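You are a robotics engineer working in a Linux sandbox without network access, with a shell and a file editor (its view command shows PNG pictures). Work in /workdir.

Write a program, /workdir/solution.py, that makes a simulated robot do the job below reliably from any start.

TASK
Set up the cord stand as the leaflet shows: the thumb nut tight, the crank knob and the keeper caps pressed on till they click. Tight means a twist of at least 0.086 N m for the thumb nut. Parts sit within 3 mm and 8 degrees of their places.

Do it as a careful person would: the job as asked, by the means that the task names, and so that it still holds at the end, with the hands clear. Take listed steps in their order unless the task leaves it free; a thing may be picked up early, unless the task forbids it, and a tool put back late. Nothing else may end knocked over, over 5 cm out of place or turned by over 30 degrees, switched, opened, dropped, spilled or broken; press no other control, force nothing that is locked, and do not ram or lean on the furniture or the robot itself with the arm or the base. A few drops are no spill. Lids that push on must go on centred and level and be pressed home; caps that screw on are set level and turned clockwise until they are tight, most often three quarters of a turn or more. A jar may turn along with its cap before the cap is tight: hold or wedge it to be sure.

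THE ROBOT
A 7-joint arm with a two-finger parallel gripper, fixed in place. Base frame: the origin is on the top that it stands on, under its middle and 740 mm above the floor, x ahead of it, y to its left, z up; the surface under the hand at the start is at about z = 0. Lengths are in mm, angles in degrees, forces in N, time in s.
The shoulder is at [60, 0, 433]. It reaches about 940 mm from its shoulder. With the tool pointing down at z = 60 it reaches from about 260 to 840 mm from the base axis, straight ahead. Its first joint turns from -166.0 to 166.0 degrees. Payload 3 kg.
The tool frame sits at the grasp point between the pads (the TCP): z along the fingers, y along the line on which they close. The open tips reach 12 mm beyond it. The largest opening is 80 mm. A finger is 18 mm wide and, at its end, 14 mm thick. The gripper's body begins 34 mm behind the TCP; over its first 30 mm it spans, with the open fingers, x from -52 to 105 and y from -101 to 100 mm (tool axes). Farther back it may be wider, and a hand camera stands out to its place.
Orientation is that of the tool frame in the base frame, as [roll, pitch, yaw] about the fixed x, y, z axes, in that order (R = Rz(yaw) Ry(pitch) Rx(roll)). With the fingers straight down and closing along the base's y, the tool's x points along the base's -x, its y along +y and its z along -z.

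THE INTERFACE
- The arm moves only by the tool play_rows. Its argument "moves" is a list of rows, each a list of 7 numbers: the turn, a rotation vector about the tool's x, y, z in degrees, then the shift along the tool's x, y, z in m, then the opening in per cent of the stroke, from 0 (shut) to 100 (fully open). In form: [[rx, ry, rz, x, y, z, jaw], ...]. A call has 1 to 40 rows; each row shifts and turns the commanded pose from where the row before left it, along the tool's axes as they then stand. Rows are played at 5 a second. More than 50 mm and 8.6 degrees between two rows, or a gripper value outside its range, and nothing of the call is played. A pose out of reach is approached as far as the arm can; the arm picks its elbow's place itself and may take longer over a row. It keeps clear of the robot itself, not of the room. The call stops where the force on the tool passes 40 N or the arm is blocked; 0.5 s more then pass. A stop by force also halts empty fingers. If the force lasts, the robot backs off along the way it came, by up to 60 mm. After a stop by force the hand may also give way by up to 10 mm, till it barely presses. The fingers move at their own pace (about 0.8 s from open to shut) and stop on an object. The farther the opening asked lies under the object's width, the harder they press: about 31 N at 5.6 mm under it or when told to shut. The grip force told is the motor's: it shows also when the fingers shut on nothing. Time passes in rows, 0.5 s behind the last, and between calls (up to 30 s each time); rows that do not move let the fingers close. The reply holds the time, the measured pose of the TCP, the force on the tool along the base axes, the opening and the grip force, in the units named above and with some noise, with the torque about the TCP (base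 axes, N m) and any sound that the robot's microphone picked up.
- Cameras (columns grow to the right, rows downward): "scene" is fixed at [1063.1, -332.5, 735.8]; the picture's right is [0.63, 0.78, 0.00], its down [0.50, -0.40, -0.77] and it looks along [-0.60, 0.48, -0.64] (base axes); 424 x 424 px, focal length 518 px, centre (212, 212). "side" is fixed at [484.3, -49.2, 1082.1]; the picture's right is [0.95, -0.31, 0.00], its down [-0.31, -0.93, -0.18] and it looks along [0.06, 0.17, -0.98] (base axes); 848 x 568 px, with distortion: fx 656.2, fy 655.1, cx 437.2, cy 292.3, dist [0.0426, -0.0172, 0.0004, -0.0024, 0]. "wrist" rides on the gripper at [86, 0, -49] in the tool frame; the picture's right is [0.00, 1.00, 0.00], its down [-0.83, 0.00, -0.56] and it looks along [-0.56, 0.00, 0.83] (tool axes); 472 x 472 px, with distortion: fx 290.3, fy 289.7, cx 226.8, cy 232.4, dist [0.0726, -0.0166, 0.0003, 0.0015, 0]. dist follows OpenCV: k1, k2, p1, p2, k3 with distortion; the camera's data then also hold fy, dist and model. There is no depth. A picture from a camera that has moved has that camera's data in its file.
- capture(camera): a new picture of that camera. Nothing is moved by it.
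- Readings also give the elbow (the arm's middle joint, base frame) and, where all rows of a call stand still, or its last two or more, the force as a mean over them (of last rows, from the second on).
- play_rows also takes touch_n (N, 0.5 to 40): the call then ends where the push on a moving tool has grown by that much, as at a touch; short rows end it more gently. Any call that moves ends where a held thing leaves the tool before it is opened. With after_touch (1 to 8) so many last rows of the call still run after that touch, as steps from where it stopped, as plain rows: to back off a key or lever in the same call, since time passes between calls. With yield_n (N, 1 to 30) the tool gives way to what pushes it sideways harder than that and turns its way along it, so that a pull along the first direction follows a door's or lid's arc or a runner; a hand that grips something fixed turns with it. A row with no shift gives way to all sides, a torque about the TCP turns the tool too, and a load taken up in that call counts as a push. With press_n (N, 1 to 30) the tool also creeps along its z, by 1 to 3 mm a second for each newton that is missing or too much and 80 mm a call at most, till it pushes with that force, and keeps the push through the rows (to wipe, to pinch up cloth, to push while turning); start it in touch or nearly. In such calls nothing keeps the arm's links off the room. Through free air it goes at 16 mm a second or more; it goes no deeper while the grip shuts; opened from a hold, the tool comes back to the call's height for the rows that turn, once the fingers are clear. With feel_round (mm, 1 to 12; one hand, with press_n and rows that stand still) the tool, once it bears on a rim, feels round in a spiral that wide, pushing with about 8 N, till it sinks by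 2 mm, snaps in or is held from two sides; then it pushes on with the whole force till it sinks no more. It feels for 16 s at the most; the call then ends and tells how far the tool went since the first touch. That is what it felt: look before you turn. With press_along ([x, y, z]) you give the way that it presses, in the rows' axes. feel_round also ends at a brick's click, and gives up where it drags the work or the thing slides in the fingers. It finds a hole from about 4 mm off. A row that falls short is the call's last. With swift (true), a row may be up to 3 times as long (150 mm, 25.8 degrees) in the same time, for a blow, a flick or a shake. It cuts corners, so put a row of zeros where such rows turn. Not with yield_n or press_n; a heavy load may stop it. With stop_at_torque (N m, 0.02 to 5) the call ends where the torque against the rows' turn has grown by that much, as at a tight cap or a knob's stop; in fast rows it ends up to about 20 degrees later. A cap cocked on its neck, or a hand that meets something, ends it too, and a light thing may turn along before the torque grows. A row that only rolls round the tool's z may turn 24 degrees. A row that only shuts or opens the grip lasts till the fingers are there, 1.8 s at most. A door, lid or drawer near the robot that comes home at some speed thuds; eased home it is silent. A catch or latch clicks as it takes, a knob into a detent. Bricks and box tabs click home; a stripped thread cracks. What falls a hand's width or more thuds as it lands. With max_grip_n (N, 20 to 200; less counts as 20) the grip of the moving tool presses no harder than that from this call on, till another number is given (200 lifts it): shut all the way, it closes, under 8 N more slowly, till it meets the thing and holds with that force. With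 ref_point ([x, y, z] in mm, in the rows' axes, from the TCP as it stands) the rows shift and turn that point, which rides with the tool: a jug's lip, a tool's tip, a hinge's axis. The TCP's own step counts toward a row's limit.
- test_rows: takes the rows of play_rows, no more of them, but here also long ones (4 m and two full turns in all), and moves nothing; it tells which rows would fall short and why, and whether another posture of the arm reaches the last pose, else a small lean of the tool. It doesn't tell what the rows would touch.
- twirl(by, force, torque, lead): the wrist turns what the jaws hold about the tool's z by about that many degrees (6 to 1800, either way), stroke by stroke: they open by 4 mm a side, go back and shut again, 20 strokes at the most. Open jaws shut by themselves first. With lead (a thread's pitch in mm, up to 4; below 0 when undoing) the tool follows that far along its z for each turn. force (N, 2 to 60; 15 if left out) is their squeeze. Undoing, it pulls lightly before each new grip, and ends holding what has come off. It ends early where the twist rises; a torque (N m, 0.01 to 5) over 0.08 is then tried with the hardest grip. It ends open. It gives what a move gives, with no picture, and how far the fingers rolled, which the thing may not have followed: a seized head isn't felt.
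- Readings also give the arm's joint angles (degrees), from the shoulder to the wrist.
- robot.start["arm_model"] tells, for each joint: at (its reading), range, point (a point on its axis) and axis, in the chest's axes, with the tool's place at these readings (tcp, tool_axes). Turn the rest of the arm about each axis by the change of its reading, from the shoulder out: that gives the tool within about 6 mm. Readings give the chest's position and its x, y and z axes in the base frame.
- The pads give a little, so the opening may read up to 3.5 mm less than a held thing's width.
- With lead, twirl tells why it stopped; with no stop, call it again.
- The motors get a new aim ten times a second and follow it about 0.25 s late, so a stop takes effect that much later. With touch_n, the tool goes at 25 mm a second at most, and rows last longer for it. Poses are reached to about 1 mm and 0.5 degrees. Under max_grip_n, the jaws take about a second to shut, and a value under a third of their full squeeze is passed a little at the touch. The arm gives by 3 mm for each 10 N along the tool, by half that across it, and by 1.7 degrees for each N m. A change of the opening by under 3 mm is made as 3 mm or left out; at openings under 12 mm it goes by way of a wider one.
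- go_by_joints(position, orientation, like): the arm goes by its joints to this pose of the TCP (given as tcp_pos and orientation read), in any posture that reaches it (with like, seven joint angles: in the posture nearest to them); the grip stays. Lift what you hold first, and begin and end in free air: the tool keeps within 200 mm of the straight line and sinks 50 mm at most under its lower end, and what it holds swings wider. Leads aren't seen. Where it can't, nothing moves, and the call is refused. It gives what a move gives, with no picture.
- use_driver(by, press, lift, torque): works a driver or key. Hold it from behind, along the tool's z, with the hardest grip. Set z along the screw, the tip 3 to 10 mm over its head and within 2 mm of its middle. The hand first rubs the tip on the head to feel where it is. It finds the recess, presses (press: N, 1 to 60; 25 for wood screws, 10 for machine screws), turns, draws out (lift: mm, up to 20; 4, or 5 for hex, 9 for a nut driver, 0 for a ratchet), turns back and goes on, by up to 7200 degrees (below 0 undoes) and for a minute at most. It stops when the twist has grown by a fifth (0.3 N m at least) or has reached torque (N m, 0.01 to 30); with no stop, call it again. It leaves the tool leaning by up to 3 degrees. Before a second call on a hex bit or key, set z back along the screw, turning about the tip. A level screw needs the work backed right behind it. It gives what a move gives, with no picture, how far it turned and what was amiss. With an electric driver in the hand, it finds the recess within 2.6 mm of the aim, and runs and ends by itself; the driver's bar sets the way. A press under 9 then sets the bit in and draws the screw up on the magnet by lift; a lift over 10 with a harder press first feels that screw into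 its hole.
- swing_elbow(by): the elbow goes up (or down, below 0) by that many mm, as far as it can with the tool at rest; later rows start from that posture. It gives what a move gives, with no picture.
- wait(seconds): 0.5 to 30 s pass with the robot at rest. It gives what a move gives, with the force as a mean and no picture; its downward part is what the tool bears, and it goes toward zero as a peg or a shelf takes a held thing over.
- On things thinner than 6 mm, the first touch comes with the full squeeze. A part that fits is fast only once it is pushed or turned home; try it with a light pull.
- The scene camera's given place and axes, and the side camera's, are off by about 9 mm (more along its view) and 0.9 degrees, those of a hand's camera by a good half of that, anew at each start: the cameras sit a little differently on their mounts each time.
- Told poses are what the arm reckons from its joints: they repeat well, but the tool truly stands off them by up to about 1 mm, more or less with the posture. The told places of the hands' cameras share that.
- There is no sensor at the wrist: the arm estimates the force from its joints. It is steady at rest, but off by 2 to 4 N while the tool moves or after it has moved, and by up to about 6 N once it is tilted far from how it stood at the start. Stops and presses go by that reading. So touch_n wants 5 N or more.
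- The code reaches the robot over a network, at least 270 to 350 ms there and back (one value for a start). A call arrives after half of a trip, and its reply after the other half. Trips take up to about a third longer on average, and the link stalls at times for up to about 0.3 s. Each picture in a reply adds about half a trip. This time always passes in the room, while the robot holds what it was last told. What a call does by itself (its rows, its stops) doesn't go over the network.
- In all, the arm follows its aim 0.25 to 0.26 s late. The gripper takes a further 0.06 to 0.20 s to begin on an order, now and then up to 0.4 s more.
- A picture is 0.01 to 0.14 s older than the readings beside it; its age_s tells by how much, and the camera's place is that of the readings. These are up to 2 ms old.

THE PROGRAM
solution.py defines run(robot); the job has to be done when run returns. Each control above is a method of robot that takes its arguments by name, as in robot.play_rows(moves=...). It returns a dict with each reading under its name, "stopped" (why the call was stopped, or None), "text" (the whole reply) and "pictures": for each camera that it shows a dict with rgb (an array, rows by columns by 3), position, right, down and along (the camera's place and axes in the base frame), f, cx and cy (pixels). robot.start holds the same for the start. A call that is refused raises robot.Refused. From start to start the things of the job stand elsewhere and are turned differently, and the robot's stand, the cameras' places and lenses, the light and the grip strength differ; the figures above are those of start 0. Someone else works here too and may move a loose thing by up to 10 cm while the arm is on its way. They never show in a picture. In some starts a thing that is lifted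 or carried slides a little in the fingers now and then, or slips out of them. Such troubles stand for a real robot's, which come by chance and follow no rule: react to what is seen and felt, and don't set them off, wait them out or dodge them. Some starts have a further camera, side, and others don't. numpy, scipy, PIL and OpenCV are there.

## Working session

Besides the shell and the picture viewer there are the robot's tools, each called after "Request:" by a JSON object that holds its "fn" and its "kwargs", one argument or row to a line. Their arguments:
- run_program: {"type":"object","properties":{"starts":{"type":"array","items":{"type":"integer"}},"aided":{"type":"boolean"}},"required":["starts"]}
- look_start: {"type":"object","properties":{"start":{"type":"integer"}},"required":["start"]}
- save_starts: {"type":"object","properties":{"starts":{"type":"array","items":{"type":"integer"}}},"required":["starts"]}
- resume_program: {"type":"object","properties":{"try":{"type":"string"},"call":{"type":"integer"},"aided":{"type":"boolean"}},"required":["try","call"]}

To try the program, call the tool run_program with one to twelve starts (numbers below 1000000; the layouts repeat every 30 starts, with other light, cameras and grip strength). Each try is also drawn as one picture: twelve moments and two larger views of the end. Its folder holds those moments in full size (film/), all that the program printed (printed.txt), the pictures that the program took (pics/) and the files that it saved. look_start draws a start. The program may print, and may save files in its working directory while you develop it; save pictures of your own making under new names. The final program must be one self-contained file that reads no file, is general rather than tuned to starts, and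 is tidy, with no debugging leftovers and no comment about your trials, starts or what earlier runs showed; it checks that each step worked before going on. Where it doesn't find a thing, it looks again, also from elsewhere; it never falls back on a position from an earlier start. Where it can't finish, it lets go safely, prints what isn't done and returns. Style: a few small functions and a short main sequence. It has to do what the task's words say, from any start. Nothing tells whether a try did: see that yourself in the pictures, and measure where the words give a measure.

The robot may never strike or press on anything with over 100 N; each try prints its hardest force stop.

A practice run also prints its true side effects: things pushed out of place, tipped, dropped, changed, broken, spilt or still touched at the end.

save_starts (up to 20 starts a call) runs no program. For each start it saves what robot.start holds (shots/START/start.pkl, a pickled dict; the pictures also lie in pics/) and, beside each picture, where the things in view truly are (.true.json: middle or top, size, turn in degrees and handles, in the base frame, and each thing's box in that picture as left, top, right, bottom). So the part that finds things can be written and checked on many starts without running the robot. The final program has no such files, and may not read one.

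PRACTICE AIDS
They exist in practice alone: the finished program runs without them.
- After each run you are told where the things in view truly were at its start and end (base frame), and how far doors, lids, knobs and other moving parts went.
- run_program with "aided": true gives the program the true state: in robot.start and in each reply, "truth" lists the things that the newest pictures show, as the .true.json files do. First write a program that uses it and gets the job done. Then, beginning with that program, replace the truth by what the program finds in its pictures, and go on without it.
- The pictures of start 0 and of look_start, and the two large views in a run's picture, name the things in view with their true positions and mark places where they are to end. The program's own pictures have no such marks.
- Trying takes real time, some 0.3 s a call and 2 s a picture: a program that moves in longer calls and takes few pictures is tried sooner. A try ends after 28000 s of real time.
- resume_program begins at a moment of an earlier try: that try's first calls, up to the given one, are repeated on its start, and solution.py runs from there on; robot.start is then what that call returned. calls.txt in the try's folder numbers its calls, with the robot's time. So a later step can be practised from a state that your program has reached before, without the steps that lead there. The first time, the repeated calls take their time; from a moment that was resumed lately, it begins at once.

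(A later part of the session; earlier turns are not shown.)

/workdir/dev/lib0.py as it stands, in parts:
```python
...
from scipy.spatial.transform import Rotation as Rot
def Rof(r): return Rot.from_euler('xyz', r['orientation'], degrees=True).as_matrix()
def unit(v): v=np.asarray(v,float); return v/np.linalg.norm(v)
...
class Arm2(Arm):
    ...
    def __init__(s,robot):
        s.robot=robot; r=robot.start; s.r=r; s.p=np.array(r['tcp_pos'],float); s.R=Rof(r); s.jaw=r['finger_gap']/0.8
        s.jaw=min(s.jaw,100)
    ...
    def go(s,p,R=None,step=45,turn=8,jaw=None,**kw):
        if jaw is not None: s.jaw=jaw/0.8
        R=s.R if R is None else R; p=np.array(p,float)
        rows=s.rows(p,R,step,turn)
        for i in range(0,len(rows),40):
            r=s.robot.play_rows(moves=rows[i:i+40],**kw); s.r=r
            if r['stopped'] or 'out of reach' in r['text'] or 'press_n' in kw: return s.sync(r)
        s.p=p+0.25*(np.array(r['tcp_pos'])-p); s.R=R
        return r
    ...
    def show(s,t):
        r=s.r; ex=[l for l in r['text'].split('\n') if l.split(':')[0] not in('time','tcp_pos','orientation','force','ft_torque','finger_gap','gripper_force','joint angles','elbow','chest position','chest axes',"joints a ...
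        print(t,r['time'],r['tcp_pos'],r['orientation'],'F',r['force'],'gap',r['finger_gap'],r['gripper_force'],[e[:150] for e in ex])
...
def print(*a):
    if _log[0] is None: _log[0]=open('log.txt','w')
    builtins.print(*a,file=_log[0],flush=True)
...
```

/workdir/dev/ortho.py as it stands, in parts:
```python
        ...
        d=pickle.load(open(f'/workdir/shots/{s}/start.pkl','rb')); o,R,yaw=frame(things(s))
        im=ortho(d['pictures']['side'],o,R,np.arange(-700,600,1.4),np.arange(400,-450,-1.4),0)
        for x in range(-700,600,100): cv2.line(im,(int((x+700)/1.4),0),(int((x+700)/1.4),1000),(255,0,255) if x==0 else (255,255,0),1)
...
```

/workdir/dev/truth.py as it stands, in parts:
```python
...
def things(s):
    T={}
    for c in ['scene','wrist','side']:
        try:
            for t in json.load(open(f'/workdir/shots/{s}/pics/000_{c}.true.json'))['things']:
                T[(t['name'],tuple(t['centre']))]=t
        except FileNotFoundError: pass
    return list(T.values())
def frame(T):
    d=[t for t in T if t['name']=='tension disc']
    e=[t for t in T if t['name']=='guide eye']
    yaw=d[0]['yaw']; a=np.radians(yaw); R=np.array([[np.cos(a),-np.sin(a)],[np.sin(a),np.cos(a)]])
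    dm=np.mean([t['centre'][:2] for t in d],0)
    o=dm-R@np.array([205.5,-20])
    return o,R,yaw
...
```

View /tmp/b.png

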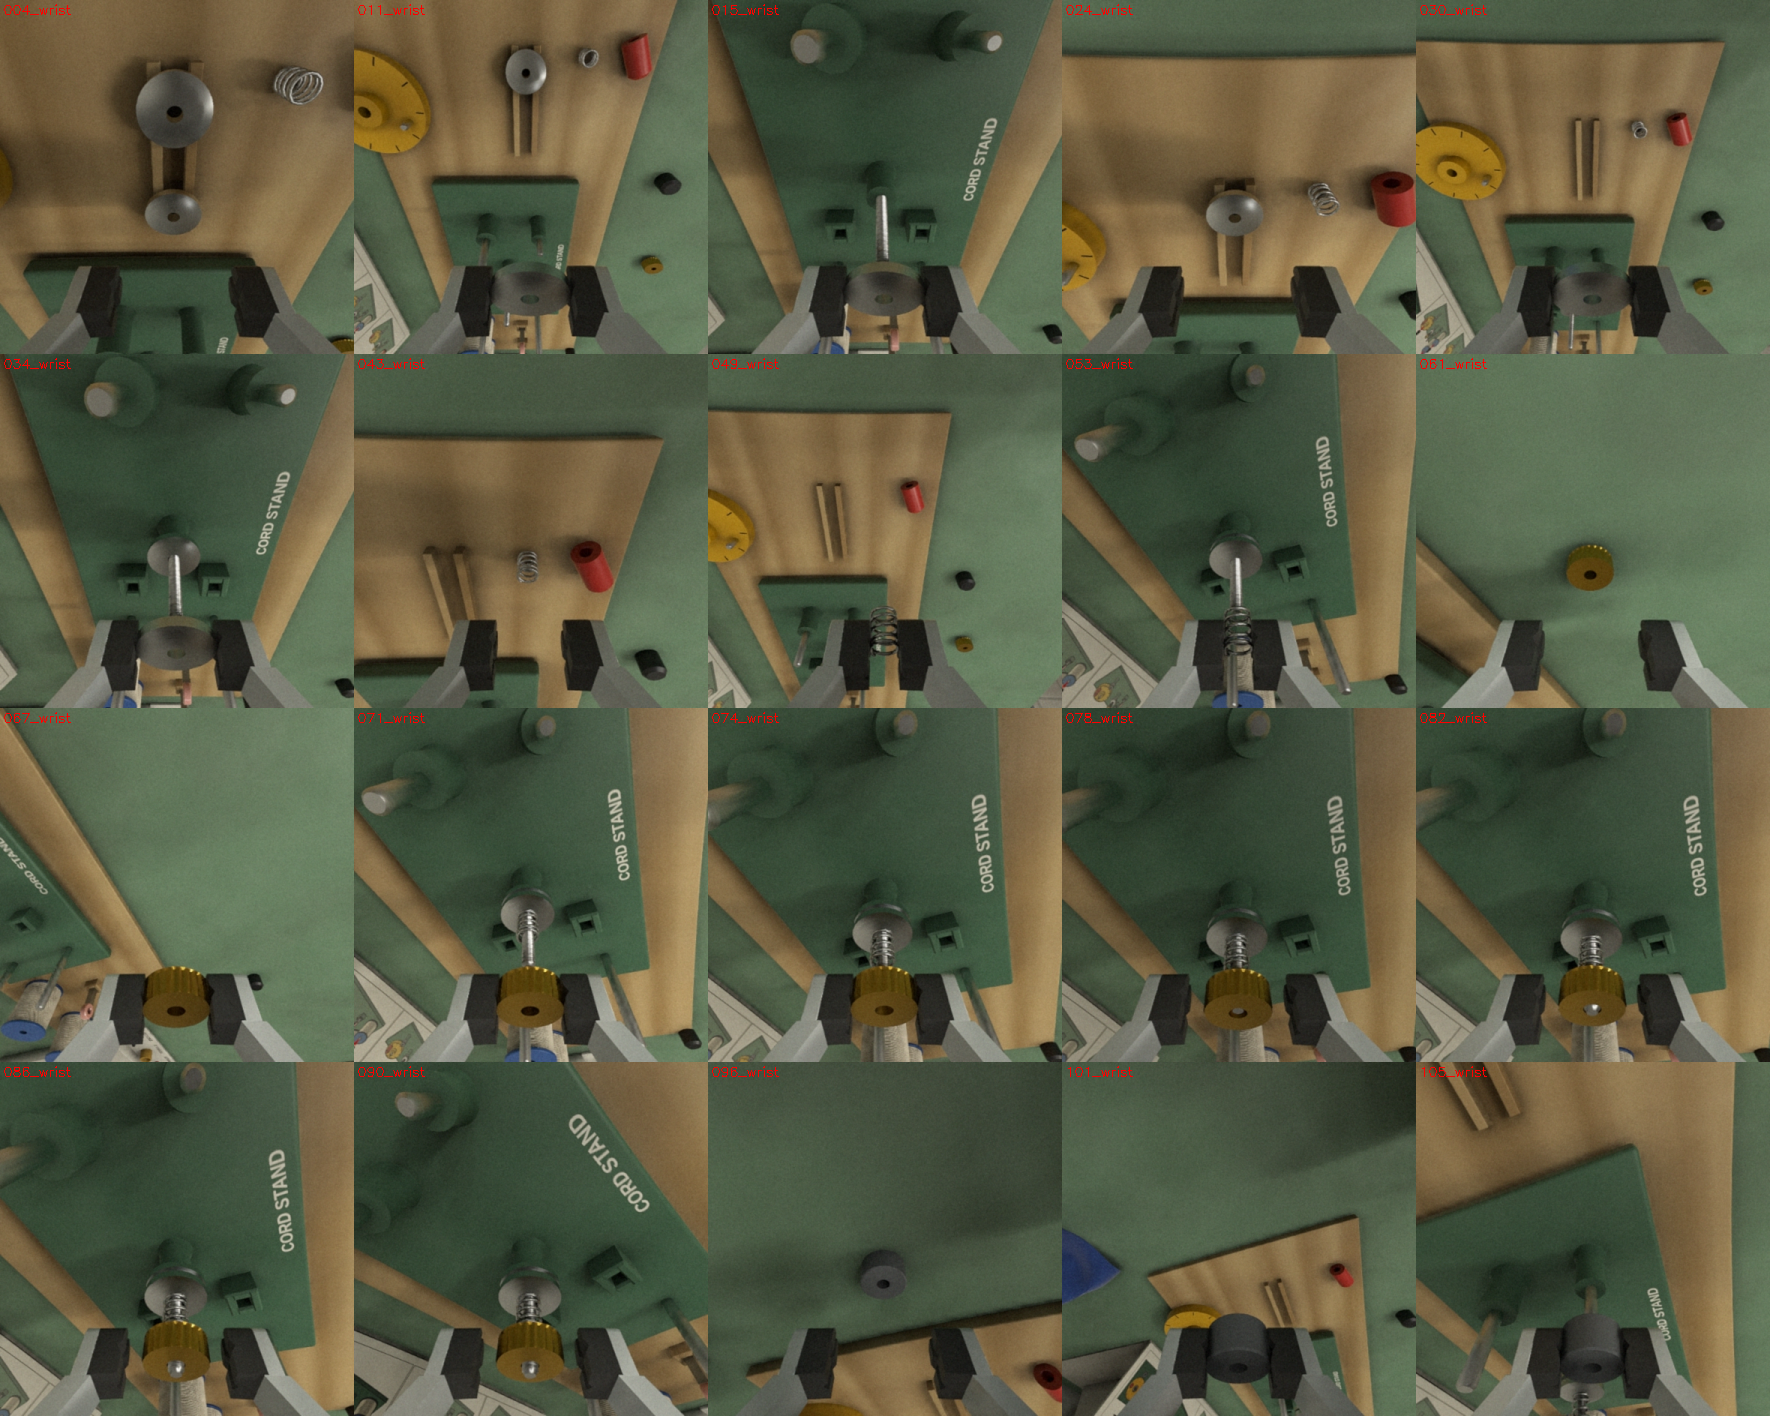

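```bash
mkdir -p /workdir/dev && cd /workdir/dev && cat > base.py <<'E'
"""Sets up the cord stand in the order of its leaflet.

Lengths are in mm and angles in degrees. Once the stand is found, all places are in its frame:
the origin is on the table under its middle, x runs along the board, y toward the leaflet.
"""
from collections import namedtuple

import cv2
import numpy as np
from scipy.optimize import least_squares
from scipy.spatial.transform import Rotation

UP = np.array([0.0, 0.0, 1.0])
BOARD = (305, 120, 9)   # half length, half width, top
PLATE = (132, 75, 21)
SOCKETS = [(-40, 30), (-40, -30)]
STUD, AXLE, ROLLER_PIN = (2, 0, 3, 93), (80, 20, 4, 84), (80, -34, 3, 67)   # x, y, radius, top
SPINDLES = [(-98, 38, 4, 91), (-98, -38, 4, 91)]
TRAVEL_Z = 150


class Trouble(Exception):
    """A step did not go as planned."""


# ---------------------------------------------------------------- geometry

def unit(v):
    return np.asarray(v, float) / (np.linalg.norm(v) + 1e-12)


def heading(yaw):
    return np.array([np.cos(np.radians(yaw)), np.sin(np.radians(yaw)), 0.0])


def azimuth(v):
    return np.degrees(np.arctan2(v[1], v[0]))


def wrap(angle, low=-180):
    return (angle - low) % 360 + low


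def spin(yaw):
    return np.array([heading(yaw), heading(yaw + 90), UP]).T


def tilted(yaw, tilt):
    """The upright direction, tipped toward the heading yaw."""
    return heading(yaw) * np.sin(np.radians(tilt)) + UP * np.cos(np.radians(tilt))


class Pose(namedtuple('Pose', 'p yaw lean', defaults=[0])):
    """The fingers close across the heading yaw; the hand tips toward it by lean, camera behind."""

    @property
    def R(self):
        y, z = heading(self.yaw + 90), -tilted(self.yaw, self.lean)
        return np.array([np.cross(y, z), y, z]).T

    def back(self, distance):
        return self._replace(p=self.p + distance * tilted(self.yaw, self.lean))


# ---------------------------------------------------------------- pictures

class View:
    """A picture with its camera. calib: the stand's x, y, z, yaw and six errors of the camera mount."""

    def __init__(self, picture, calib):
        self.picture = picture
        self.log = cv2.GaussianBlur(np.log(picture['rgb'].astype(np.float32) + 8), (0, 0), 0.7)
        self.focal = np.array([picture['f'], picture.get('fy', picture['f'])])
        self.middle = np.array([picture['cx'], picture['cy']])
        self.dist = np.array(picture.get('dist', np.zeros(5)), float)
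        self.place(calib)

    def place(self, calib):
        told = np.array([self.picture[k] for k in ('right', 'down', 'along')], float).T
        turn = spin(-calib[3])
        self.R = turn @ told @ Rotation.from_rotvec(np.radians(calib[7:])).as_matrix()
        self.p = turn @ (self.picture['position'] + told @ calib[4:7] - calib[:3])
        return self

    def project(self, points):
        d = (points - self.p) @ self.R
        depth = np.maximum(d[..., 2], 1)
        x, y = d[..., 0] / depth, d[..., 1] / depth
        k1, k2, p1, p2, _ = self.dist
        r2 = np.minimum(x * x + y * y, 2.5)
        gain = 1 + k1 * r2 + k2 * r2 * r2
        bent = [x * gain + 2 * p1 * x * y + p2 * (r2 + 2 * x * x), y * gain + p1 * (r2 + 2 * y * y) + 2 * p2 * x * y]
        return np.stack(bent, -1) * self.focal + self.middle

    def hit(self, pixels, z):
        """Where the rays through the pixels meet the height z."""
        flat = (np.asarray(pixels, float) - self.middle) / self.focal
        xy = cv2.undistortPoints(flat.reshape(-1, 1, 2), np.eye(3), self.dist).reshape(-1, 2)
        rays = np.c_[xy, np.ones(len(xy))] @ self.R.T
        return (self.p + rays * (z - self.p[2]) / np.minimum(rays[:, 2:], -0.01)).reshape(*flat.shape[:-1], 3)

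    def shows(self, pixels, margin=4):
        """Whether the pixels lie in the picture and clear of the open fingers."""
        u, v = pixels[..., 0], pixels[..., 1]
        rows, cols = self.log.shape[:2]
        inside = (u > margin) & (u < cols - margin) & (v > margin) & (v < rows - margin)
        fingers = (v > 300 - margin) & (abs(u - 229) > 108 - margin) & ('dist' in self.picture)
        return inside & ~fingers

    def sample(self, pixels, image=None):
        q = pixels.astype(np.float32)
        return cv2.remap(self.log if image is None else image, q[..., 0], q[..., 1], cv2.INTER_LINEAR,
                         borderMode=cv2.BORDER_REPLICATE)


def grid(xs, ys, z):
    x, y = np.meshgrid(xs, ys)
    return np.dstack([x, y, np.full(x.shape, float(z))])


def line(a, b, n):
    """Edge samples, each a point and the edge's direction."""
    a, b = np.array(a, float), np.array(b, float)
    return np.c_[a + (b - a) * (np.arange(n)[:, None] + 0.5) / n, np.tile(unit(b - a), (n, 1))]


def rectangle(x, y, hx, hy, z, n):
    corners = [(x - hx, y - hy, z), (x + hx, y - hy, z), (x + hx, y + hy, z), (x - hx, y + hy, z)]
    return [line(corners[i - 1], corners[i], n) for i in range(4)]


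def circle(centre, axis, radius, n):
    a = unit(np.cross(axis, [0.31, 0.83, 0.46]))
    angles = np.arange(n)[:, None] * 2 * np.pi / n
    out = a * np.cos(angles) + np.cross(axis, a) * np.sin(angles)
    return np.c_[centre + radius * out, np.cross(axis, out)]


def flanks(foot, top, radius, eye, n):
    """The two straight outlines of a cylinder, seen from eye."""
    axis = unit(np.subtract(top, foot))
    toward = eye - foot - axis * np.dot(eye - foot, axis)
    c = min(radius / np.linalg.norm(toward), 1)
    offsets = [radius * (unit(toward) * c + side * np.cross(axis, unit(toward)) * np.sqrt(1 - c * c)) for side in (1, -1)]
    return [line(foot + o, top + o, n) for o in offsets]


def snap(view, edges, reach, weights=None):
    """The strongest edge in the picture near each sample: its pixel, its normal, whether there is one."""
    at = view.project(edges[:, :3])
    along = view.project(edges[:, :3] + 0.1 * edges[:, 3:]) - at
    along /= np.linalg.norm(along, axis=1)[:, None] + 1e-9
    normal = np.c_[-along[:, 1], along[:, 0]]
    steps = np.arange(-reach - 1, reach + 1.01, 0.5)
    across = at[:, None] + normal[:, None] * steps[:, None]
    profile = sum(view.sample(across + k * along[:, None]) for k in (-1.5, 0, 1.5)) / 3
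    change = profile[:, 2:] - profile[:, :-2]
    slope = np.linalg.norm(change, axis=2) if weights is None else abs(change @ weights)
    best = np.argmax(slope[:, 1:-1], 1) + 1
    a, b, c = (slope[np.arange(len(best)), best + k] for k in (-1, 0, 1))
    shift = steps[best + 1] + 0.25 * (a - c) / np.minimum(a - 2 * b + c, -1e-6)
    return at + normal * shift[:, None], normal, (b >= a) & (b >= c) & (b > 0.05) & view.shows(at)


# ---------------------------------------------------------------- the stand

def find_board(view):
    """The board's rough place in the base frame, as (match, x, y, yaw); the yaw may be half a turn off."""
    xs, ys = np.arange(-600, 1000, 6), np.arange(-1000, 1000, 6)
    pixels = view.project(grid(xs, ys, BOARD[2]))
    colour, seen = view.sample(pixels), view.shows(pixels)
    warmth = np.clip(colour[..., 0] - colour[..., 1], -0.3, 0.3) * seen
    best = (0, 0, 0, 0)
    for yaw in range(0, 180, 3):
        x, y, _ = np.moveaxis(abs(grid(*[np.arange(-390, 391, 6)] * 2, 0) @ spin(yaw)), -1, 0)
        wood = (x < BOARD[0]) & (y < BOARD[1]) & ~((x < PLATE[0]) & (y < PLATE[1]))
        green = (x < BOARD[0] + 35) & (y < BOARD[1] + 35) & ~wood
        match = cv2.filter2D(warmth, -1, np.float32(wood / wood.sum() - green / green.sum()), borderType=0)
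        row, col = np.unravel_index(np.argmax(match), match.shape)
        best = max(best, (match[row, col], xs[col], ys[row], yaw))
    return best


def stand_edges(eye, fine):
    """The edges of the bare stand that show as outlines from eye."""
    edges = rectangle(0, 0, PLATE[0] - 0.2, PLATE[1] - 0.2, PLATE[2], 30) + rectangle(0, 0, *BOARD[:2], BOARD[2] - 1, 30)
    edges = [e for e in edges if np.cross(e[0, 3:], eye - e[0, :3])[2] > 10]
    if fine:
        for x, y, radius, top in [STUD, AXLE, ROLLER_PIN] + SPINDLES:
            tip = np.array([x, y, top], float)
            edges += flanks(tip - 14 * UP, tip - 2 * UP, radius, eye, 8) + [circle(tip, UP, radius - 1, 10)]
        for x, y in SOCKETS:
            edges += rectangle(x, y, 9.85, 9.85, 37, 5) + rectangle(x, y, 4.35, 4.35, 37, 3)
    return np.vstack(edges)


def fit_stand(views, calib, reaches):
    """Refines the calibration on the stand's edges; also gives the share of them that were found."""
    spread = np.array([50, 50, 1, 5, 6, 6, 6, 0.6, 0.6, 0.6])
    for reach in reaches:
        edges = [stand_edges(v.place(calib).p, reach < 6) for v in views]
        found = [snap(v, e, reach, None if reach < 6 else np.array([1, -1, 0])) for v, e in zip(views, edges)]

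        def misses(c):
            return np.concatenate([((v.place(c).project(e[:, :3]) - at) * normal).sum(1)[ok]
                                   for v, e, (at, normal, ok) in zip(views, edges, found)]
                                  + [(c - np.r_[calib[:2], 0, calib[3], np.zeros(6)]) / spread])
        fit = least_squares(misses, calib, loss='cauchy', f_scale=reach / 4, max_nfev=8)
        calib = fit.x
    shown = sum(v.shows(v.place(calib).project(e[:, :3])).sum() for v, e in zip(views, edges))
    return calib, (abs(fit.fun) < 1).sum() / max(shown, 100)


def lettering(views):
    """How much more white lettering lies on the plate's front strip than on its back strip."""
    strip = grid(np.arange(-30, 50), np.arange(-66, -53), PLATE[2])
    return sum(np.sign(side[0]) * v.sample(v.project(strip * side))[..., 0].std()
               for v in views for side in ([1, 1, 1], [-1, -1, 1]))


# ---------------------------------------------------------------- the arm

class Arm:
    """Moves the hand in the stand's frame and keeps track of the commanded pose."""

    def __init__(self, robot):
        self.robot, self.reply, self.opening = robot, robot.start, 80
        self.set_calib(np.zeros(10))

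    def set_calib(self, calib):
        self.calib = np.array(calib, float)
        self.pivot = self.local([60, 0, 0])
        self.p, self.R = self.measured()

    def local(self, point):
        return spin(-self.calib[3]) @ (point - self.calib[:3])

    def measured(self):
        told = Rotation.from_euler('xyz', self.reply['orientation'], degrees=True).as_matrix()
        return self.local(self.reply['tcp_pos']), spin(-self.calib[3]) @ told

    @property
    def pose(self):
        yaw = azimuth(self.R[:, 1]) - 90
        return Pose(self.p, yaw, np.degrees(np.arctan2(-self.R[:, 2] @ heading(yaw), -self.R[2, 2])))

    def polar(self, pose):
        """The pose as radius, bearing, height, yaw against the bearing, lean: much as the joints have it."""
        out = pose.p - self.pivot
        bearing = wrap(azimuth(out), -180 - self.calib[3])
        return np.array([np.hypot(*out[:2]), bearing, pose.p[2], wrap(pose.yaw - bearing, -135), pose.lean])

    def route(self, goal):
        """Poses that lead up to the travel height, round the robot and down along the fingers to the goal."""
        rise = [pose.back(max(TRAVEL_Z - pose.p[2], 0) / tilted(0, pose.lean)[2]) for pose in (self.pose, goal)]
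        a, b = self.polar(rise[0]), self.polar(rise[1])
        steps = np.linspace(a, b, 2 + int(max(abs(b - a)[1] / 12, abs(b - a)[3] / 45)))
        return [Pose(self.pivot * [1, 1, 0] + r * heading(bearing) + z * UP, bearing + yaw, lean)
                for r, bearing, z, yaw, lean in steps] + [goal]

    def rows(self, poses, step, turn):
        rows, p, R = [], self.p, self.R
        for pose in poses:
            rotation = Rotation.from_matrix(R.T @ pose.R).as_rotvec()
            n = int(np.ceil(max(np.linalg.norm(pose.p - p) / step, np.degrees(np.linalg.norm(rotation)) / turn, 1e-6)))
            for i in range(n):
                shift = (R @ Rotation.from_rotvec(rotation * i / n).as_matrix()).T @ (pose.p - p) / n
                rows.append([*np.degrees(rotation / n).tolist(), *(shift / 1000).tolist(), self.opening / 0.8])
            p, R = pose.p, pose.R
        return rows

    def can_reach(self, goal):
        reply = self.robot.test_rows(moves=self.rows(self.route(goal), 2000, 180))
        return not reply.get('would fall short')

    def move(self, *poses, step=45, **options):
        """Moves straight through the poses; tells whether it got to the last one."""
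        rows = self.rows(poses, step, 8)
        for first in range(0, len(rows), 40):
            self.reply = self.robot.play_rows(moves=rows[first:first + 40], **options)
            if self.reply['stopped'] or 'out of reach' in self.reply['text'] or 'press_n' in options:
                self.p, self.R = self.measured()
                return False
        self.p, self.R = 0.75 * poses[-1].p + 0.25 * self.measured()[0], poses[-1].R
        return True

    def travel(self, goal):
        if not self.move(*self.route(goal)):
            raise Trouble('the arm was stopped on its way')

    def grip(self, opening):
        self.opening = opening
        self.reply = self.robot.play_rows(moves=[[0, 0, 0, 0, 0, 0, opening / 0.8]])
        return self.reply['finger_gap']

    def look(self):
        return View(self.robot.capture(camera='wrist')['pictures']['wrist'], self.calib)

    def strain(self, pose):
        """A rough cost of a pose for the arm: too near, too far, wrist wound up or bent outward."""
        radius, bearing, _, yaw, _ = self.polar(pose.back(210))
        outward = -pose.lean * np.cos(np.radians(yaw))
        return (max(230 - radius, radius - 740, 0) / 8 + max(abs(yaw - 45) - 135, 0) / 3
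                + max(outward - radius / 20, 0) / 2)


def viewpoint(target, yaw, lean, height):
    """The pose with the fingers at this height from which the wrist camera looks straight at the target."""
    R = Pose(target, yaw, lean).R
    eye, sight = R @ [86, 0, -49], R @ [-0.56, 0, 0.83]
    return Pose(target - eye + sight * (height + eye[2] - target[2]) / sight[2], yaw, lean)
E
cat > t_board.py <<'E'
import sys,pickle,time
sys.path.insert(0,'/workdir/dev')
from base import *
from truth import things,frame
for s in range(30):
    d=pickle.load(open(f'/workdir/shots/{s}/start.pkl','rb')); o,R,yaw=frame(things(s))
    out=[]
    for cam in('scene','wrist'):
        t=time.time(); m,x,y,a=find_board(View(d['pictures'][cam],np.zeros(10)))
        out.append(f'{cam} {m:.2f} {x-o[0]:6.0f} {y-o[1]:6.0f} {(a-yaw+90)%180-90:4.0f} t={time.time()-t:.1f}')
    print(s,*out,d['tcp_pos'],d['orientation'])
E
python3 t_board.py
```

```text
0 scene 0.31    -13     13    0 t=0.5 wrist 0.27     -1      1    0 t=0.5 [361.9, 323.4, 358.1] [180.0, 0.0, -180.0]
1 scene 0.34      3      1    0 t=0.5 wrist 0.06    339    403  -12 t=0.5 [454.1, -253.1, 309.4] [179.9, 0.0, 179.9]
2 scene 0.34      0      4    0 t=0.5 wrist 0.15      0     10    0 t=0.5 [195.7, 487.2, 343.3] [-180.0, 0.0, 180.0]
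3 scene 0.33     -9      5    0 t=0.5 wrist 0.11    261    257  -90 t=0.5 [453.1, 29.9, 320.5] [-180.0, 0.1, 179.9]
4 scene 0.33      0     -2    0 t=0.5 wrist 0.16     -6      4    0 t=0.5 [450.4, -95.9, 369.8] [-180.0, 0.0, 180.0]
5 scene 0.31     -7    -19    3 t=0.6 wrist 0.09    233    251  -90 t=0.3 [475.0, 98.8, 305.8] [-180.0, 0.0, -180.0]
6 scene 0.33     -6     27    0 t=0.4 wrist 0.18     -6      9    0 t=0.4 [474.6, -100.6, 346.8] [-180.0, 0.0, 180.0]
7 scene 0.29    -18    -34    0 t=0.4 wrist 0.20     -6     14    0 t=0.3 [271.7, 364.1, 339.2] [-180.0, 0.0, -180.0]
8 scene 0.31     13      2    0 t=0.3 wrist 0.29      7     -4    0 t=0.4 [-20.7, -442.1, 378.2] [-179.9, 0.0, -179.9]
9 scene 0.32     -9     30    0 t=0.4 wrist 0.13      3      0    0 t=0.5 [434.6, -229.9, 380.9] [180.0, -0.1, 179.9]
10 scene 0.35     -6     10    0 t=0.4 wrist 0.17      6      4    0 t=0.5 [476.0, -95.4, 377.4] [-180.0, 0.1, -179.9]
11 scene 0.30      6    -46    0 t=0.4 wrist 0.25     -6     -4    0 t=0.5 [389.8, 285.1, 372.6] [180.0, -0.1, -180.0]
12 scene 0.34     18     16    0 t=0.5 wrist 0.20      0     -2    0 t=0.5 [485.1, -1.3, 322.0] [180.0, 0.0, 180.0]
13 scene 0.32     -7     20    0 t=0.5 wrist 0.14      5     -4    0 t=0.5 [469.6, 121.0, 303.3] [180.0, -0.1, -180.0]
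14 scene 0.34     12     16    0 t=0.5 wrist 0.10     -6     -2    0 t=0.5 [458.7, -181.9, 356.1] [-180.0, 0.0, -179.9]
15 scene 0.32     -1     -5    0 t=0.5 wrist 0.26      5    -11    0 t=0.5 [435.5, -92.0, 378.4] [-180.0, 0.0, 180.0]
16 scene 0.31      1    -15    0 t=0.5 wrist 0.11    301     51  -87 t=0.5 [333.6, -429.1, 382.9] [-180.0, 0.0, 180.0]
17 scene 0.34     -7      7    0 t=0.5 wrist 0.10    167   -251  -90 t=0.5 [446.6, -189.0, 346.9] [180.0, 0.0, -180.0]
18 scene 0.30    -30    -15    0 t=0.5 wrist 0.21      6      3    0 t=0.5 [446.0, 338.6, 312.5] [-180.0, 0.0, -179.9]
19 scene 0.28     -7     -5    0 t=0.5 wrist 0.19     -1      7    3 t=0.5 [363.4, 418.2, 325.7] [180.0, 0.0, 180.0]
20 scene 0.35    -12     10    0 t=0.5 wrist 0.29      0     -8    0 t=0.5 [431.2, 222.2, 354.2] [180.0, 0.0, 180.0]
21 scene 0.33     -6     10    0 t=0.5 wrist 0.18     12      4    0 t=0.5 [339.2, 415.5, 282.1] [-179.9, 0.0, 180.0]
22 scene 0.35     -6      3    0 t=0.3 wrist 0.27      6      3    0 t=0.4 [488.9, 51.7, 327.1] [180.0, 0.0, -179.9]
23 scene 0.32     27     -5    0 t=0.3 wrist 0.21      9     -5    0 t=0.3 [308.7, -424.4, 310.7] [-180.0, 0.1, 179.9]
24 scene 0.33     -1    -13    0 t=0.4 wrist 0.20     11     -1    0 t=0.4 [462.7, -144.5, 345.7] [179.9, 0.0, -180.0]
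25 scene 0.31      3     11    0 t=0.4 wrist 0.19     15     -1    0 t=0.4 [455.1, -56.9, 374.3] [-180.0, 0.0, -180.0]
26 scene 0.34    -13    -21    0 t=0.4 wrist 0.26      5     -3    0 t=0.5 [427.0, 231.1, 342.0] [-180.0, 0.0, -180.0]
27 scene 0.33     -1     -5    0 t=0.5 wrist 0.22     -1     -5    0 t=0.4 [467.7, 9.3, 382.4] [-180.0, 0.0, 179.9]
28 scene 0.33      0    -32    0 t=0.5 wrist 0.21      0      4    0 t=0.5 [331.0, 375.8, 293.1] [180.0, 0.0, -180.0]
29 scene 0.31    -11      5    0 t=0.5 wrist 0.25     13     -1    3 t=0.5 [338.6, 360.0, 314.1] [-180.0, 0.0, 180.0]
```

```bash
cd /workdir/dev && cat > spy.py <<'E'
"""development wrapper: logs calls, stores pictures"""
import pickle,builtins,numpy as np,time,traceback
np.set_printoptions(precision=1,suppress=True,linewidth=200)
_f=[None]
def log(*a):
    if _f[0] is None: _f[0]=open('log.txt','w')
    builtins.print(*a,file=_f[0],flush=True)
SKIP=('time','tcp_pos','orientation','force','ft_torque','finger_gap','gripper_force','joint angles','elbow','chest position','chest axes',"joints allow a turn about the tool's z of",'mean force')
class Spy:
    def __init__(s,robot,verbose=True):
        s._r=robot; s.start=robot.start; s.Refused=robot.Refused; s.n=0; s.last=robot.start; s.verbose=verbose; s.truth=robot.start.get('truth'); s.tests=0
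    def __getattr__(s,name):
        f=getattr(s._r,name)
        def call(**kw):
            r=f(**kw); s.n+=1
            if 'truth' in r and r['truth']: s.truth=r['truth']
            if name=='test_rows':
                s.tests+=1
                if r.get('would fall short') and s.verbose: log('      test:',r['text'][:230].replace('\n',' | '))
            elif name!='capture':
                s.last=r
                ex=[l.replace("the force on the tool changed by as much as was asked; the commanded pose now lies on the row's line, as far along as the tool got",'TOUCH')[:260] for l in r['text'].split('\n') if l.split(':')[0] not in SKIP]
                if s.verbose: log(f'   #{s.n}',name,len(kw.get('moves',[])),{k:v for k,v in kw.items() if k!='moves'} or '',f"t={r['time']:.0f}",r['tcp_pos'],'F',r['force'],'gap',r['finger_gap'],'J',[round(j) for j in r['joint angles']],ex or '')
            return r
        return call
E
cat > /workdir/solution.py <<'E'
import sys,pickle
sys.path.insert(0,'/workdir/dev')
from base import *
from spy import Spy,log
def choose(arm,cands):
    for c,pose in sorted(((c+arm.strain(p),p) for c,p in cands),key=lambda t:t[0])[:30]:
        if arm.can_reach(pose): return pose
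    raise Trouble('reach')
def look_at(arm,target,height,turn=0):
    b=azimuth(target-arm.pivot)
    far=np.linalg.norm((target-arm.pivot)[:2])>330
    c=[(abs(l)/4+abs(d)/5+(8 if (s==0)!=far else 0),viewpoint(target,b+s+turn+d,l,height)) for s in(0,180) for l in(0,-12,-24) for d in (0,-turn/2)]
    pose=choose(arm,c); arm.travel(pose); return arm.look()
def run(robot):
    robot=Spy(robot); arm=Arm(robot); D={}
    m,x,y,yaw=find_board(View(robot.start['pictures']['scene'],np.zeros(10)))
    t=np.array([x,y,20.]); arm.travel(viewpoint(t,azimuth(t-arm.pivot),15,300)); v=arm.look()
    m,x,y,yaw=find_board(v); log('board',m,x,y,yaw)
    calib,q=fit_stand([v],np.r_[x,y,0,yaw,np.zeros(6)],(12,8)); log(calib,q,lettering([v]))
    if lettering([v])<0: calib[3]+=180
    arm.set_calib(calib); V=[v]; t=np.array([0,0,40.]); b=azimuth(t-arm.pivot)
    for rel,lean,h in((-80,0,170),(0,20,150),(90,0,140),(180,0,190)):
        arm.travel(viewpoint(t,b+rel,lean,h)); V.append(arm.look())
    calib,q=fit_stand(V,calib,(20,12,8,5,3,2,1.5)); log(np.round(calib,2).tolist(),q)
    arm.set_calib(calib); D['calib']=calib; D['cal']=[v.picture for v in V]; D['survey']=[]; T={}
    for x,y in((-330,30),(-110,30),(110,30),(330,30),(330,-190),(110,-190),(-110,-190),(-330,-190)):
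        D['survey'].append(look_at(arm,np.array([x,y,0.]),200).picture)
        for t in robot.truth: T[(t['name'],tuple(t['centre']))]=t
    D['truth']=list(T.values()); D['close']=[]
    L=[t for t in T.values() if t['name'].split()[-1] in('spool','knob','cap','wheel','roller','spring','nut')]
    L+=[next(t for t in T.values() if t['name'].endswith(k)) for k in('eye','disc')]
    L.sort(key=lambda t:arm.local(t['centre'])[0])
    for t in L:
        p=arm.local(t['centre']); log(t['name'],p)
        try: D['close'].append((t,[look_at(arm,p,120,s).picture for s in(-35,35)],[u for u in robot.truth if u['name']==t['name']]))
        except Trouble as e: log('TROUBLE',e)
    pickle.dump(D,open('data.pkl','wb')); log('tests',robot.tests)
E
```

```text
(no output)
```

Request:
{"fn": "run_program", "kwargs": {
  "starts": [7,27],
  "aided": true
}}

```text
start 7: the program ran to its end; ended at 163 s after 113 calls; force stops 0; side effects: none; picture: runs/010_start7/film.png
truly, at the start (base frame, mm): cord spool middle [737.0, 269.0, 37.0], turned -135.0 degrees; guide eye middle [689.0, 308.0, 33.0], turned -45.0 degrees; tension disc middle [376.0, 2.0, 19.0], turned -135.0 degrees; cord spool middle [692.0, 198.0, 37.0], turned -135.0 degrees; guide eye middle [640.0, 258.0, 33.0], turned -45.0 degrees; tension disc middle [337.0, -37.0, 19.0], turned -135.0 degrees; tension spring middle [266.0, -80.0, 5.0], turned -45.0 degrees; measuring wheel middle [415.0, -80.0, 21.0], turned -135.0 degrees; pinch roller middle [180.0, 30.0, 7.0], turned -17.0 degrees; thumb nut middle [479.0, 257.0, 10.0], turned 0.0 degrees; crank knob middle [218.0, -43.0, 8.0], turned -176.0 degrees; keeper cap middle [670.0, 500.0, 8.0], turned -170.0 degrees; keeper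 cap middle [683.0, 397.0, 8.0], turned 13.0 degrees; keeper cap middle [383.0, 143.0, 17.0], turned -116.0 degrees
truly, at the end (base frame, mm): cord spool middle [737.0, 269.0, 37.0], turned -135.0 degrees; guide eye middle [689.0, 308.0, 33.0], turned -45.0 degrees; tension disc middle [376.0, 2.0, 19.0], turned -135.0 degrees; cord spool middle [692.0, 198.0, 37.0], turned -135.0 degrees; guide eye middle [640.0, 258.0, 33.0], turned -45.0 degrees; tension disc middle [337.0, -37.0, 19.0], turned -135.0 degrees; tension spring middle [266.0, -80.0, 5.0], turned -45.0 degrees; measuring wheel middle [415.0, -80.0, 21.0], turned -135.0 degrees; pinch roller middle [180.0, 30.0, 7.0], turned -17.0 degrees; thumb nut middle [479.0, 257.0, 10.0], turned 0.0 degrees; crank knob middle [218.0, -43.0, 8.0], turned -176.0 degrees; keeper cap middle [670.0, 500.0, 8.0], turned -170.0 degrees; keeper cap middle [683.0, 397.0, 8.0], turned 13.0 degrees; keeper cap middle [383.0, 143.0, 17.0], turned -116.0 degrees; cord stand base middle [516.0, 113.0, 51.0], turned -135.0 degrees; cord stand parts board middle [516.0, 113.0, 10.0], turned -135.0 degrees

start 27: the program ran to its end; ended at 165 s after 130 calls; force stops 0; side effects: none; picture: runs/010_start27/film.png
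truly, at the start (base frame, mm): cord spool middle [392.0, 81.0, 37.0], turned -112.0 degrees; guide eye middle [329.0, -18.0, 33.0], turned 45.0 degrees; tension disc middle [635.0, -331.0, 19.0], turned -45.0 degrees; cord spool middle [595.0, -62.0, 32.0], turned -125.0 degrees; guide eye middle [378.0, -67.0, 33.0], turned 45.0 degrees; tension disc middle [674.0, -370.0, 19.0], turned -45.0 degrees; tension spring middle [718.0, -520.0, 8.0], turned -41.0 degrees; measuring wheel middle [716.0, -292.0, 21.0], turned -45.0 degrees; pinch roller middle [544.0, -470.0, 7.0], turned -10.0 degrees; thumb nut middle [426.0, -319.0, 7.0], turned 167.0 degrees; crank knob middle [700.0, -491.0, 8.0], turned -36.0 degrees; keeper cap middle [263.0, -152.0, 8.0], turned 128.0 degrees; keeper cap middle [245.0, -12.0, 10.0], turned 39.0 degrees; keeper cap middle [303.0, -293.0, 8.0], turned -98.0 degrees; cord stand leaflet middle [661.0, 61.0, 133.0], turned -44.0 degrees; cord stand base middle [523.0, -191.0, 51.0], turned -45.0 degrees
truly, at the end (base frame, mm): cord spool middle [392.0, 81.0, 37.0], turned -112.0 degrees; guide eye middle [329.0, -18.0, 33.0], turned 45.0 degrees; tension disc middle [635.0, -331.0, 19.0], turned -45.0 degrees; cord spool middle [595.0, -62.0, 32.0], turned -125.0 degrees; guide eye middle [378.0, -67.0, 33.0], turned 45.0 degrees; tension disc middle [674.0, -370.0, 19.0], turned -45.0 degrees; tension spring middle [718.0, -520.0, 8.0], turned -41.0 degrees; measuring wheel middle [716.0, -292.0, 21.0], turned -45.0 degrees; pinch roller middle [544.0, -470.0, 7.0], turned -10.0 degrees; thumb nut middle [426.0, -319.0, 7.0], turned 167.0 degrees; crank knob middle [700.0, -491.0, 8.0], turned -36.0 degrees; keeper cap middle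 [263.0, -152.0, 8.0], turned 128.0 degrees; keeper cap middle [245.0, -12.0, 10.0], turned 39.0 degrees; keeper cap middle [303.0, -293.0, 8.0], turned -98.0 degrees; cord stand base middle [523.0, -191.0, 51.0], turned -45.0 degrees; cord stand parts board middle [523.0, -191.0, 10.0], turned -45.0 degrees
```

```bash
cd /workdir; cut -c1-250 runs/010_start7/log.txt | head -90; du -sh runs/010_start7; df -h /workdir | tail -1
```

```text
   #1 play_rows 12  t=4 [449.4, 70.6, 300.0] F [1.0, 1.2, 1.9] gap 80.0 J [35, -7, -25, 145, -3, 56, 2] 
board 0.25914937 510 116 45
[511.5 115.   -0.1  45.3   0.    1.5  -4.9   0.1  -0.2  -0.1] 1.0060975609756098 -0.20236748084425926
   #3 play_rows 12  t=8 [497.4, 146.4, 169.8] F [-0.2, 0.2, 0.8] gap 80.0 J [46, 19, -24, 144, 21, 21, 70] 
   #5 play_rows 14  t=12 [528.3, 118.9, 150.0] F [1.8, 1.1, -0.5] gap 80.0 J [26, 28, -12, 124, 8, 48, -5] 
   #7 play_rows 14  t=16 [514.6, 101.1, 139.7] F [-0.8, 1.3, 0.3] gap 80.0 J [5, 22, 6, 142, -10, 16, -84] 
   #9 play_rows 14  t=20 [558.1, 126.9, 189.4] F [-0.7, 0.2, 1.5] gap 80.0 J [-14, 22, 26, 134, -21, 28, -165] 
[516.95, 113.08, 0.26, 224.98, -1.34, 3.87, -3.68, -0.17, -0.49, 0.15] 0.87146529562982
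   #12 play_rows 26  t=28 [696.4, 291.3, 201.2] F [0.4, 0.7, 1.1] gap 80.0 J [28, 43, -5, 90, 5, 47, -3] 
   #15 play_rows 7  t=31 [537.3, 145.1, 201.4] F [0.8, 2.1, 0.7] gap 80.0 J [25, 16, -8, 138, 5, 27, -4] 
   #18 play_rows 8  t=34 [378.8, 10.5, 201.6] F [0.4, -0.4, 1.3] gap 80.0 J [16, -6, -16, 171, -6, 16, 4] 
   #21 play_rows 22  t=40 [376.5, -182.9, 201.1] F [-0.8, -0.4, -1.3] gap 80.0 J [14, 0, -44, 162, 0, 18, -180] 
      test: would fall short: row 5, 6 (row 5: the arm would meet the robot's body; short by 8.0 mm and 1.0 degrees; another posture of the arm reaches the last pose)
      test: would fall short: row 5, 6 (row 5: the arm would meet the robot's body; short by 8.0 mm and 1.0 degrees; another posture of the arm reaches the last pose)
   #26 play_rows 10  t=44 [383.1, 51.8, 201.4] F [1.6, 0.5, -1.1] gap 80.0 J [32, 4, -22, 153, 2, 48, -182] 
   #29 play_rows 8  t=48 [371.2, 216.7, 201.4] F [1.8, 0.9, -0.5] gap 80.0 J [43, 2, -8, 160, 1, 18, -181] 
   #32 play_rows 26  t=54 [396.8, 273.7, 201.6] F [1.4, -0.6, -1.8] gap 80.0 J [60, 9, -20, 150, 8, 22, -6] 
   #35 play_rows 7  t=58 [553.4, 427.2, 200.7] F [-0.1, 1.3, 0.2] gap 80.0 J [56, 37, -16, 103, 14, 42, -9] 
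keeper cap [-381.8 -165.5    7.7]
   #38 play_rows 7  t=61 [616.6, 496.5, 120.1] F [0.3, 0.9, 0.5] gap 80.0 J [61, 59, -23, 82, 19, 34, 30] 
   #41 play_rows 12  t=65 [655.7, 449.1, 121.0] F [0.2, -1.2, 0.6] gap 80.0 J [35, 56, 1, 82, 12, 33, -49] 
keeper cap [-318.1  -83.4    7.7]
   #44 play_rows 12  t=69 [660.0, 398.9, 120.6] F [1.2, -0.8, 2.4] gap 80.0 J [49, 57, -19, 80, 23, 46, 24] 
   #47 play_rows 12  t=73 [674.5, 376.4, 120.7] F [-0.5, 0.3, 1.3] gap 80.0 J [37, 55, -7, 81, 9, 44, -41] 
cord spool [-265.9   45.3   36.7]
   #50 play_rows 14  t=78 [733.9, 269.9, 119.3] F [-0.3, -1.3, 0.0] gap 80.0 J [38, 59, -22, 78, 26, 48, 22] 
   #53 play_rows 12  t=82 [735.3, 265.9, 119.0] F [0.9, -0.1, 1.1] gap 80.0 J [29, 57, -10, 78, 12, 46, -42] 
guide eye [-259.5  -16.2   32.7]
   #56 play_rows 12  t=86 [683.5, 309.0, 120.7] F [0.8, 1.1, 3.1] gap 80.0 J [44, 54, -21, 88, 25, 43, 21] 
   #59 play_rows 12  t=90 [686.1, 302.4, 120.1] F [0.1, -0.3, 0.9] gap 80.0 J [33, 51, -8, 89, 10, 41, -41] 
cord spool [-183.8   63.7   36.7]
   #62 play_rows 12  t=94 [688.9, 199.0, 119.9] F [0.9, 2.1, 2.1] gap 80.0 J [39, 49, -23, 98, 29, 38, 18] 
   #65 play_rows 12  t=98 [690.2, 195.2, 119.1] F [0.0, 1.3, 1.1] gap 80.0 J [28, 47, -11, 99, 14, 36, -44] 
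thumb nut [ -74.9 -128.6    9.7]
   #68 play_rows 10  t=102 [457.2, 257.4, 120.5] F [-0.9, -0.2, 2.7] gap 80.0 J [55, 28, -17, 138, 30, 17, 15] 
   #71 play_rows 12  t=106 [471.2, 237.0, 121.1] F [0.8, 2.2, 0.0] gap 80.0 J [38, 26, -6, 140, 12, 15, -46] 
keeper cap [  73.6 -115.8   16.7]
   #74 play_rows 12  t=110 [366.5, 145.4, 119.6] F [0.1, 0.3, 1.2] gap 80.0 J [41, 18, -5, 160, 45, 3, 2] 
   #77 play_rows 12  t=114 [374.8, 128.5, 120.1] F [0.7, 1.3, 0.3] gap 80.0 J [29, 17, 0, 162, 25, 0, -56] 
tension disc [178.2 -21.1  18.7]
   #80 play_rows 14  t=119 [388.8, -7.4, 119.9] F [1.7, -0.2, 0.1] gap 80.0 J [-3, 16, 0, 165, -7, -1, -142] 
   #83 play_rows 17  t=124 [365.2, -6.6, 120.7] F [-0.8, -0.1, 0.7] gap 80.0 J [2, 16, 8, 166, 45, -2, -71] 
measuring wheel [208.6  64.5  20.7]
   #86 play_rows 14  t=129 [406.7, -70.5, 119.3] F [1.1, 0.9, 0.6] gap 80.0 J [21, 21, -20, 156, 57, 8, -7] 
   #89 play_rows 12  t=133 [402.9, -85.3, 119.4] F [1.0, -0.1, 1.4] gap 80.0 J [4, 19, -8, 158, 40, 4, -67] 
pinch roller [ 297.1 -179.4    6.7]
      test: would fall short: row 4, 5 (row 4: joint 4 at its end (1 is at the shoulder); short by 42.0 mm and 30.0 degrees; another posture of the arm reaches the last pose)
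   #93 play_rows 20  t=139 [271.9, -6.4, 121.0] F [1.7, -1.2, 1.5] gap 80.0 J [-11, 10, 8, 171, 14, 23, -178] 
   #96 play_rows 11  t=143 [244.9, 104.2, 121.1] F [0.7, 2.0, 0.4] gap 80.0 J [8, 11, 18, 170, -30, 26, -173] 
tension spring [314.  -40.8   4.7]
      test: would fall short: row 7 (row 7: joint 7 at its end (1 is at the shoulder); short by 27.0 mm and 0.0 degrees; another posture of the arm reaches the last pose)
   #100 play_rows 17  t=148 [298.4, -127.4, 120.4] F [2.4, -0.6, 0.3] gap 80.0 J [-26, 12, 2, 168, 28, 13, -177] 
      test: would fall short: row 2, 3 (row 2: joint 4, 7 at its end (1 is at the shoulder); short by 21.0 mm and 21.0 degrees; another posture of the arm reaches the last pose)
   #104 play_rows 9  t=152 [322.3, -83.8, 120.3] F [-0.6, 0.0, 2.5] gap 80.0 J [-16, 12, -3, 167, -12, 12, -184] 
crank knob [ 321.8 -100.9    7.7]
   #107 play_rows 8  t=157 [252.6, -84.4, 119.9] F [1.4, 0.6, 0.1] gap 80.0 J [34, 15, -40, 171, 73, 19, -208] 
      test: would fall short: row 2, 3, 4 (row 2: joint 4, 7 at its end (1 is at the shoulder); short by 9.0 mm and 10.0 degrees; another posture of the arm reaches the last pose)
      test: would fall short: row 2, 3, 4 (row 2: joint 4, 7 at its end (1 is at the shoulder); short by 20.0 mm and 21.0 degrees; another posture of the arm reaches the last pose)
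   #112 play_rows 12  t=162 [309.3, -10.6, 120.7] F [-0.6, 2.0, 0.7] gap 80.0 J [54, 18, -43, 164, 18, 27, -208] 
tests 39
40M	runs/010_start7
/dev/vda        252G  1.7G   80G   3% /
```

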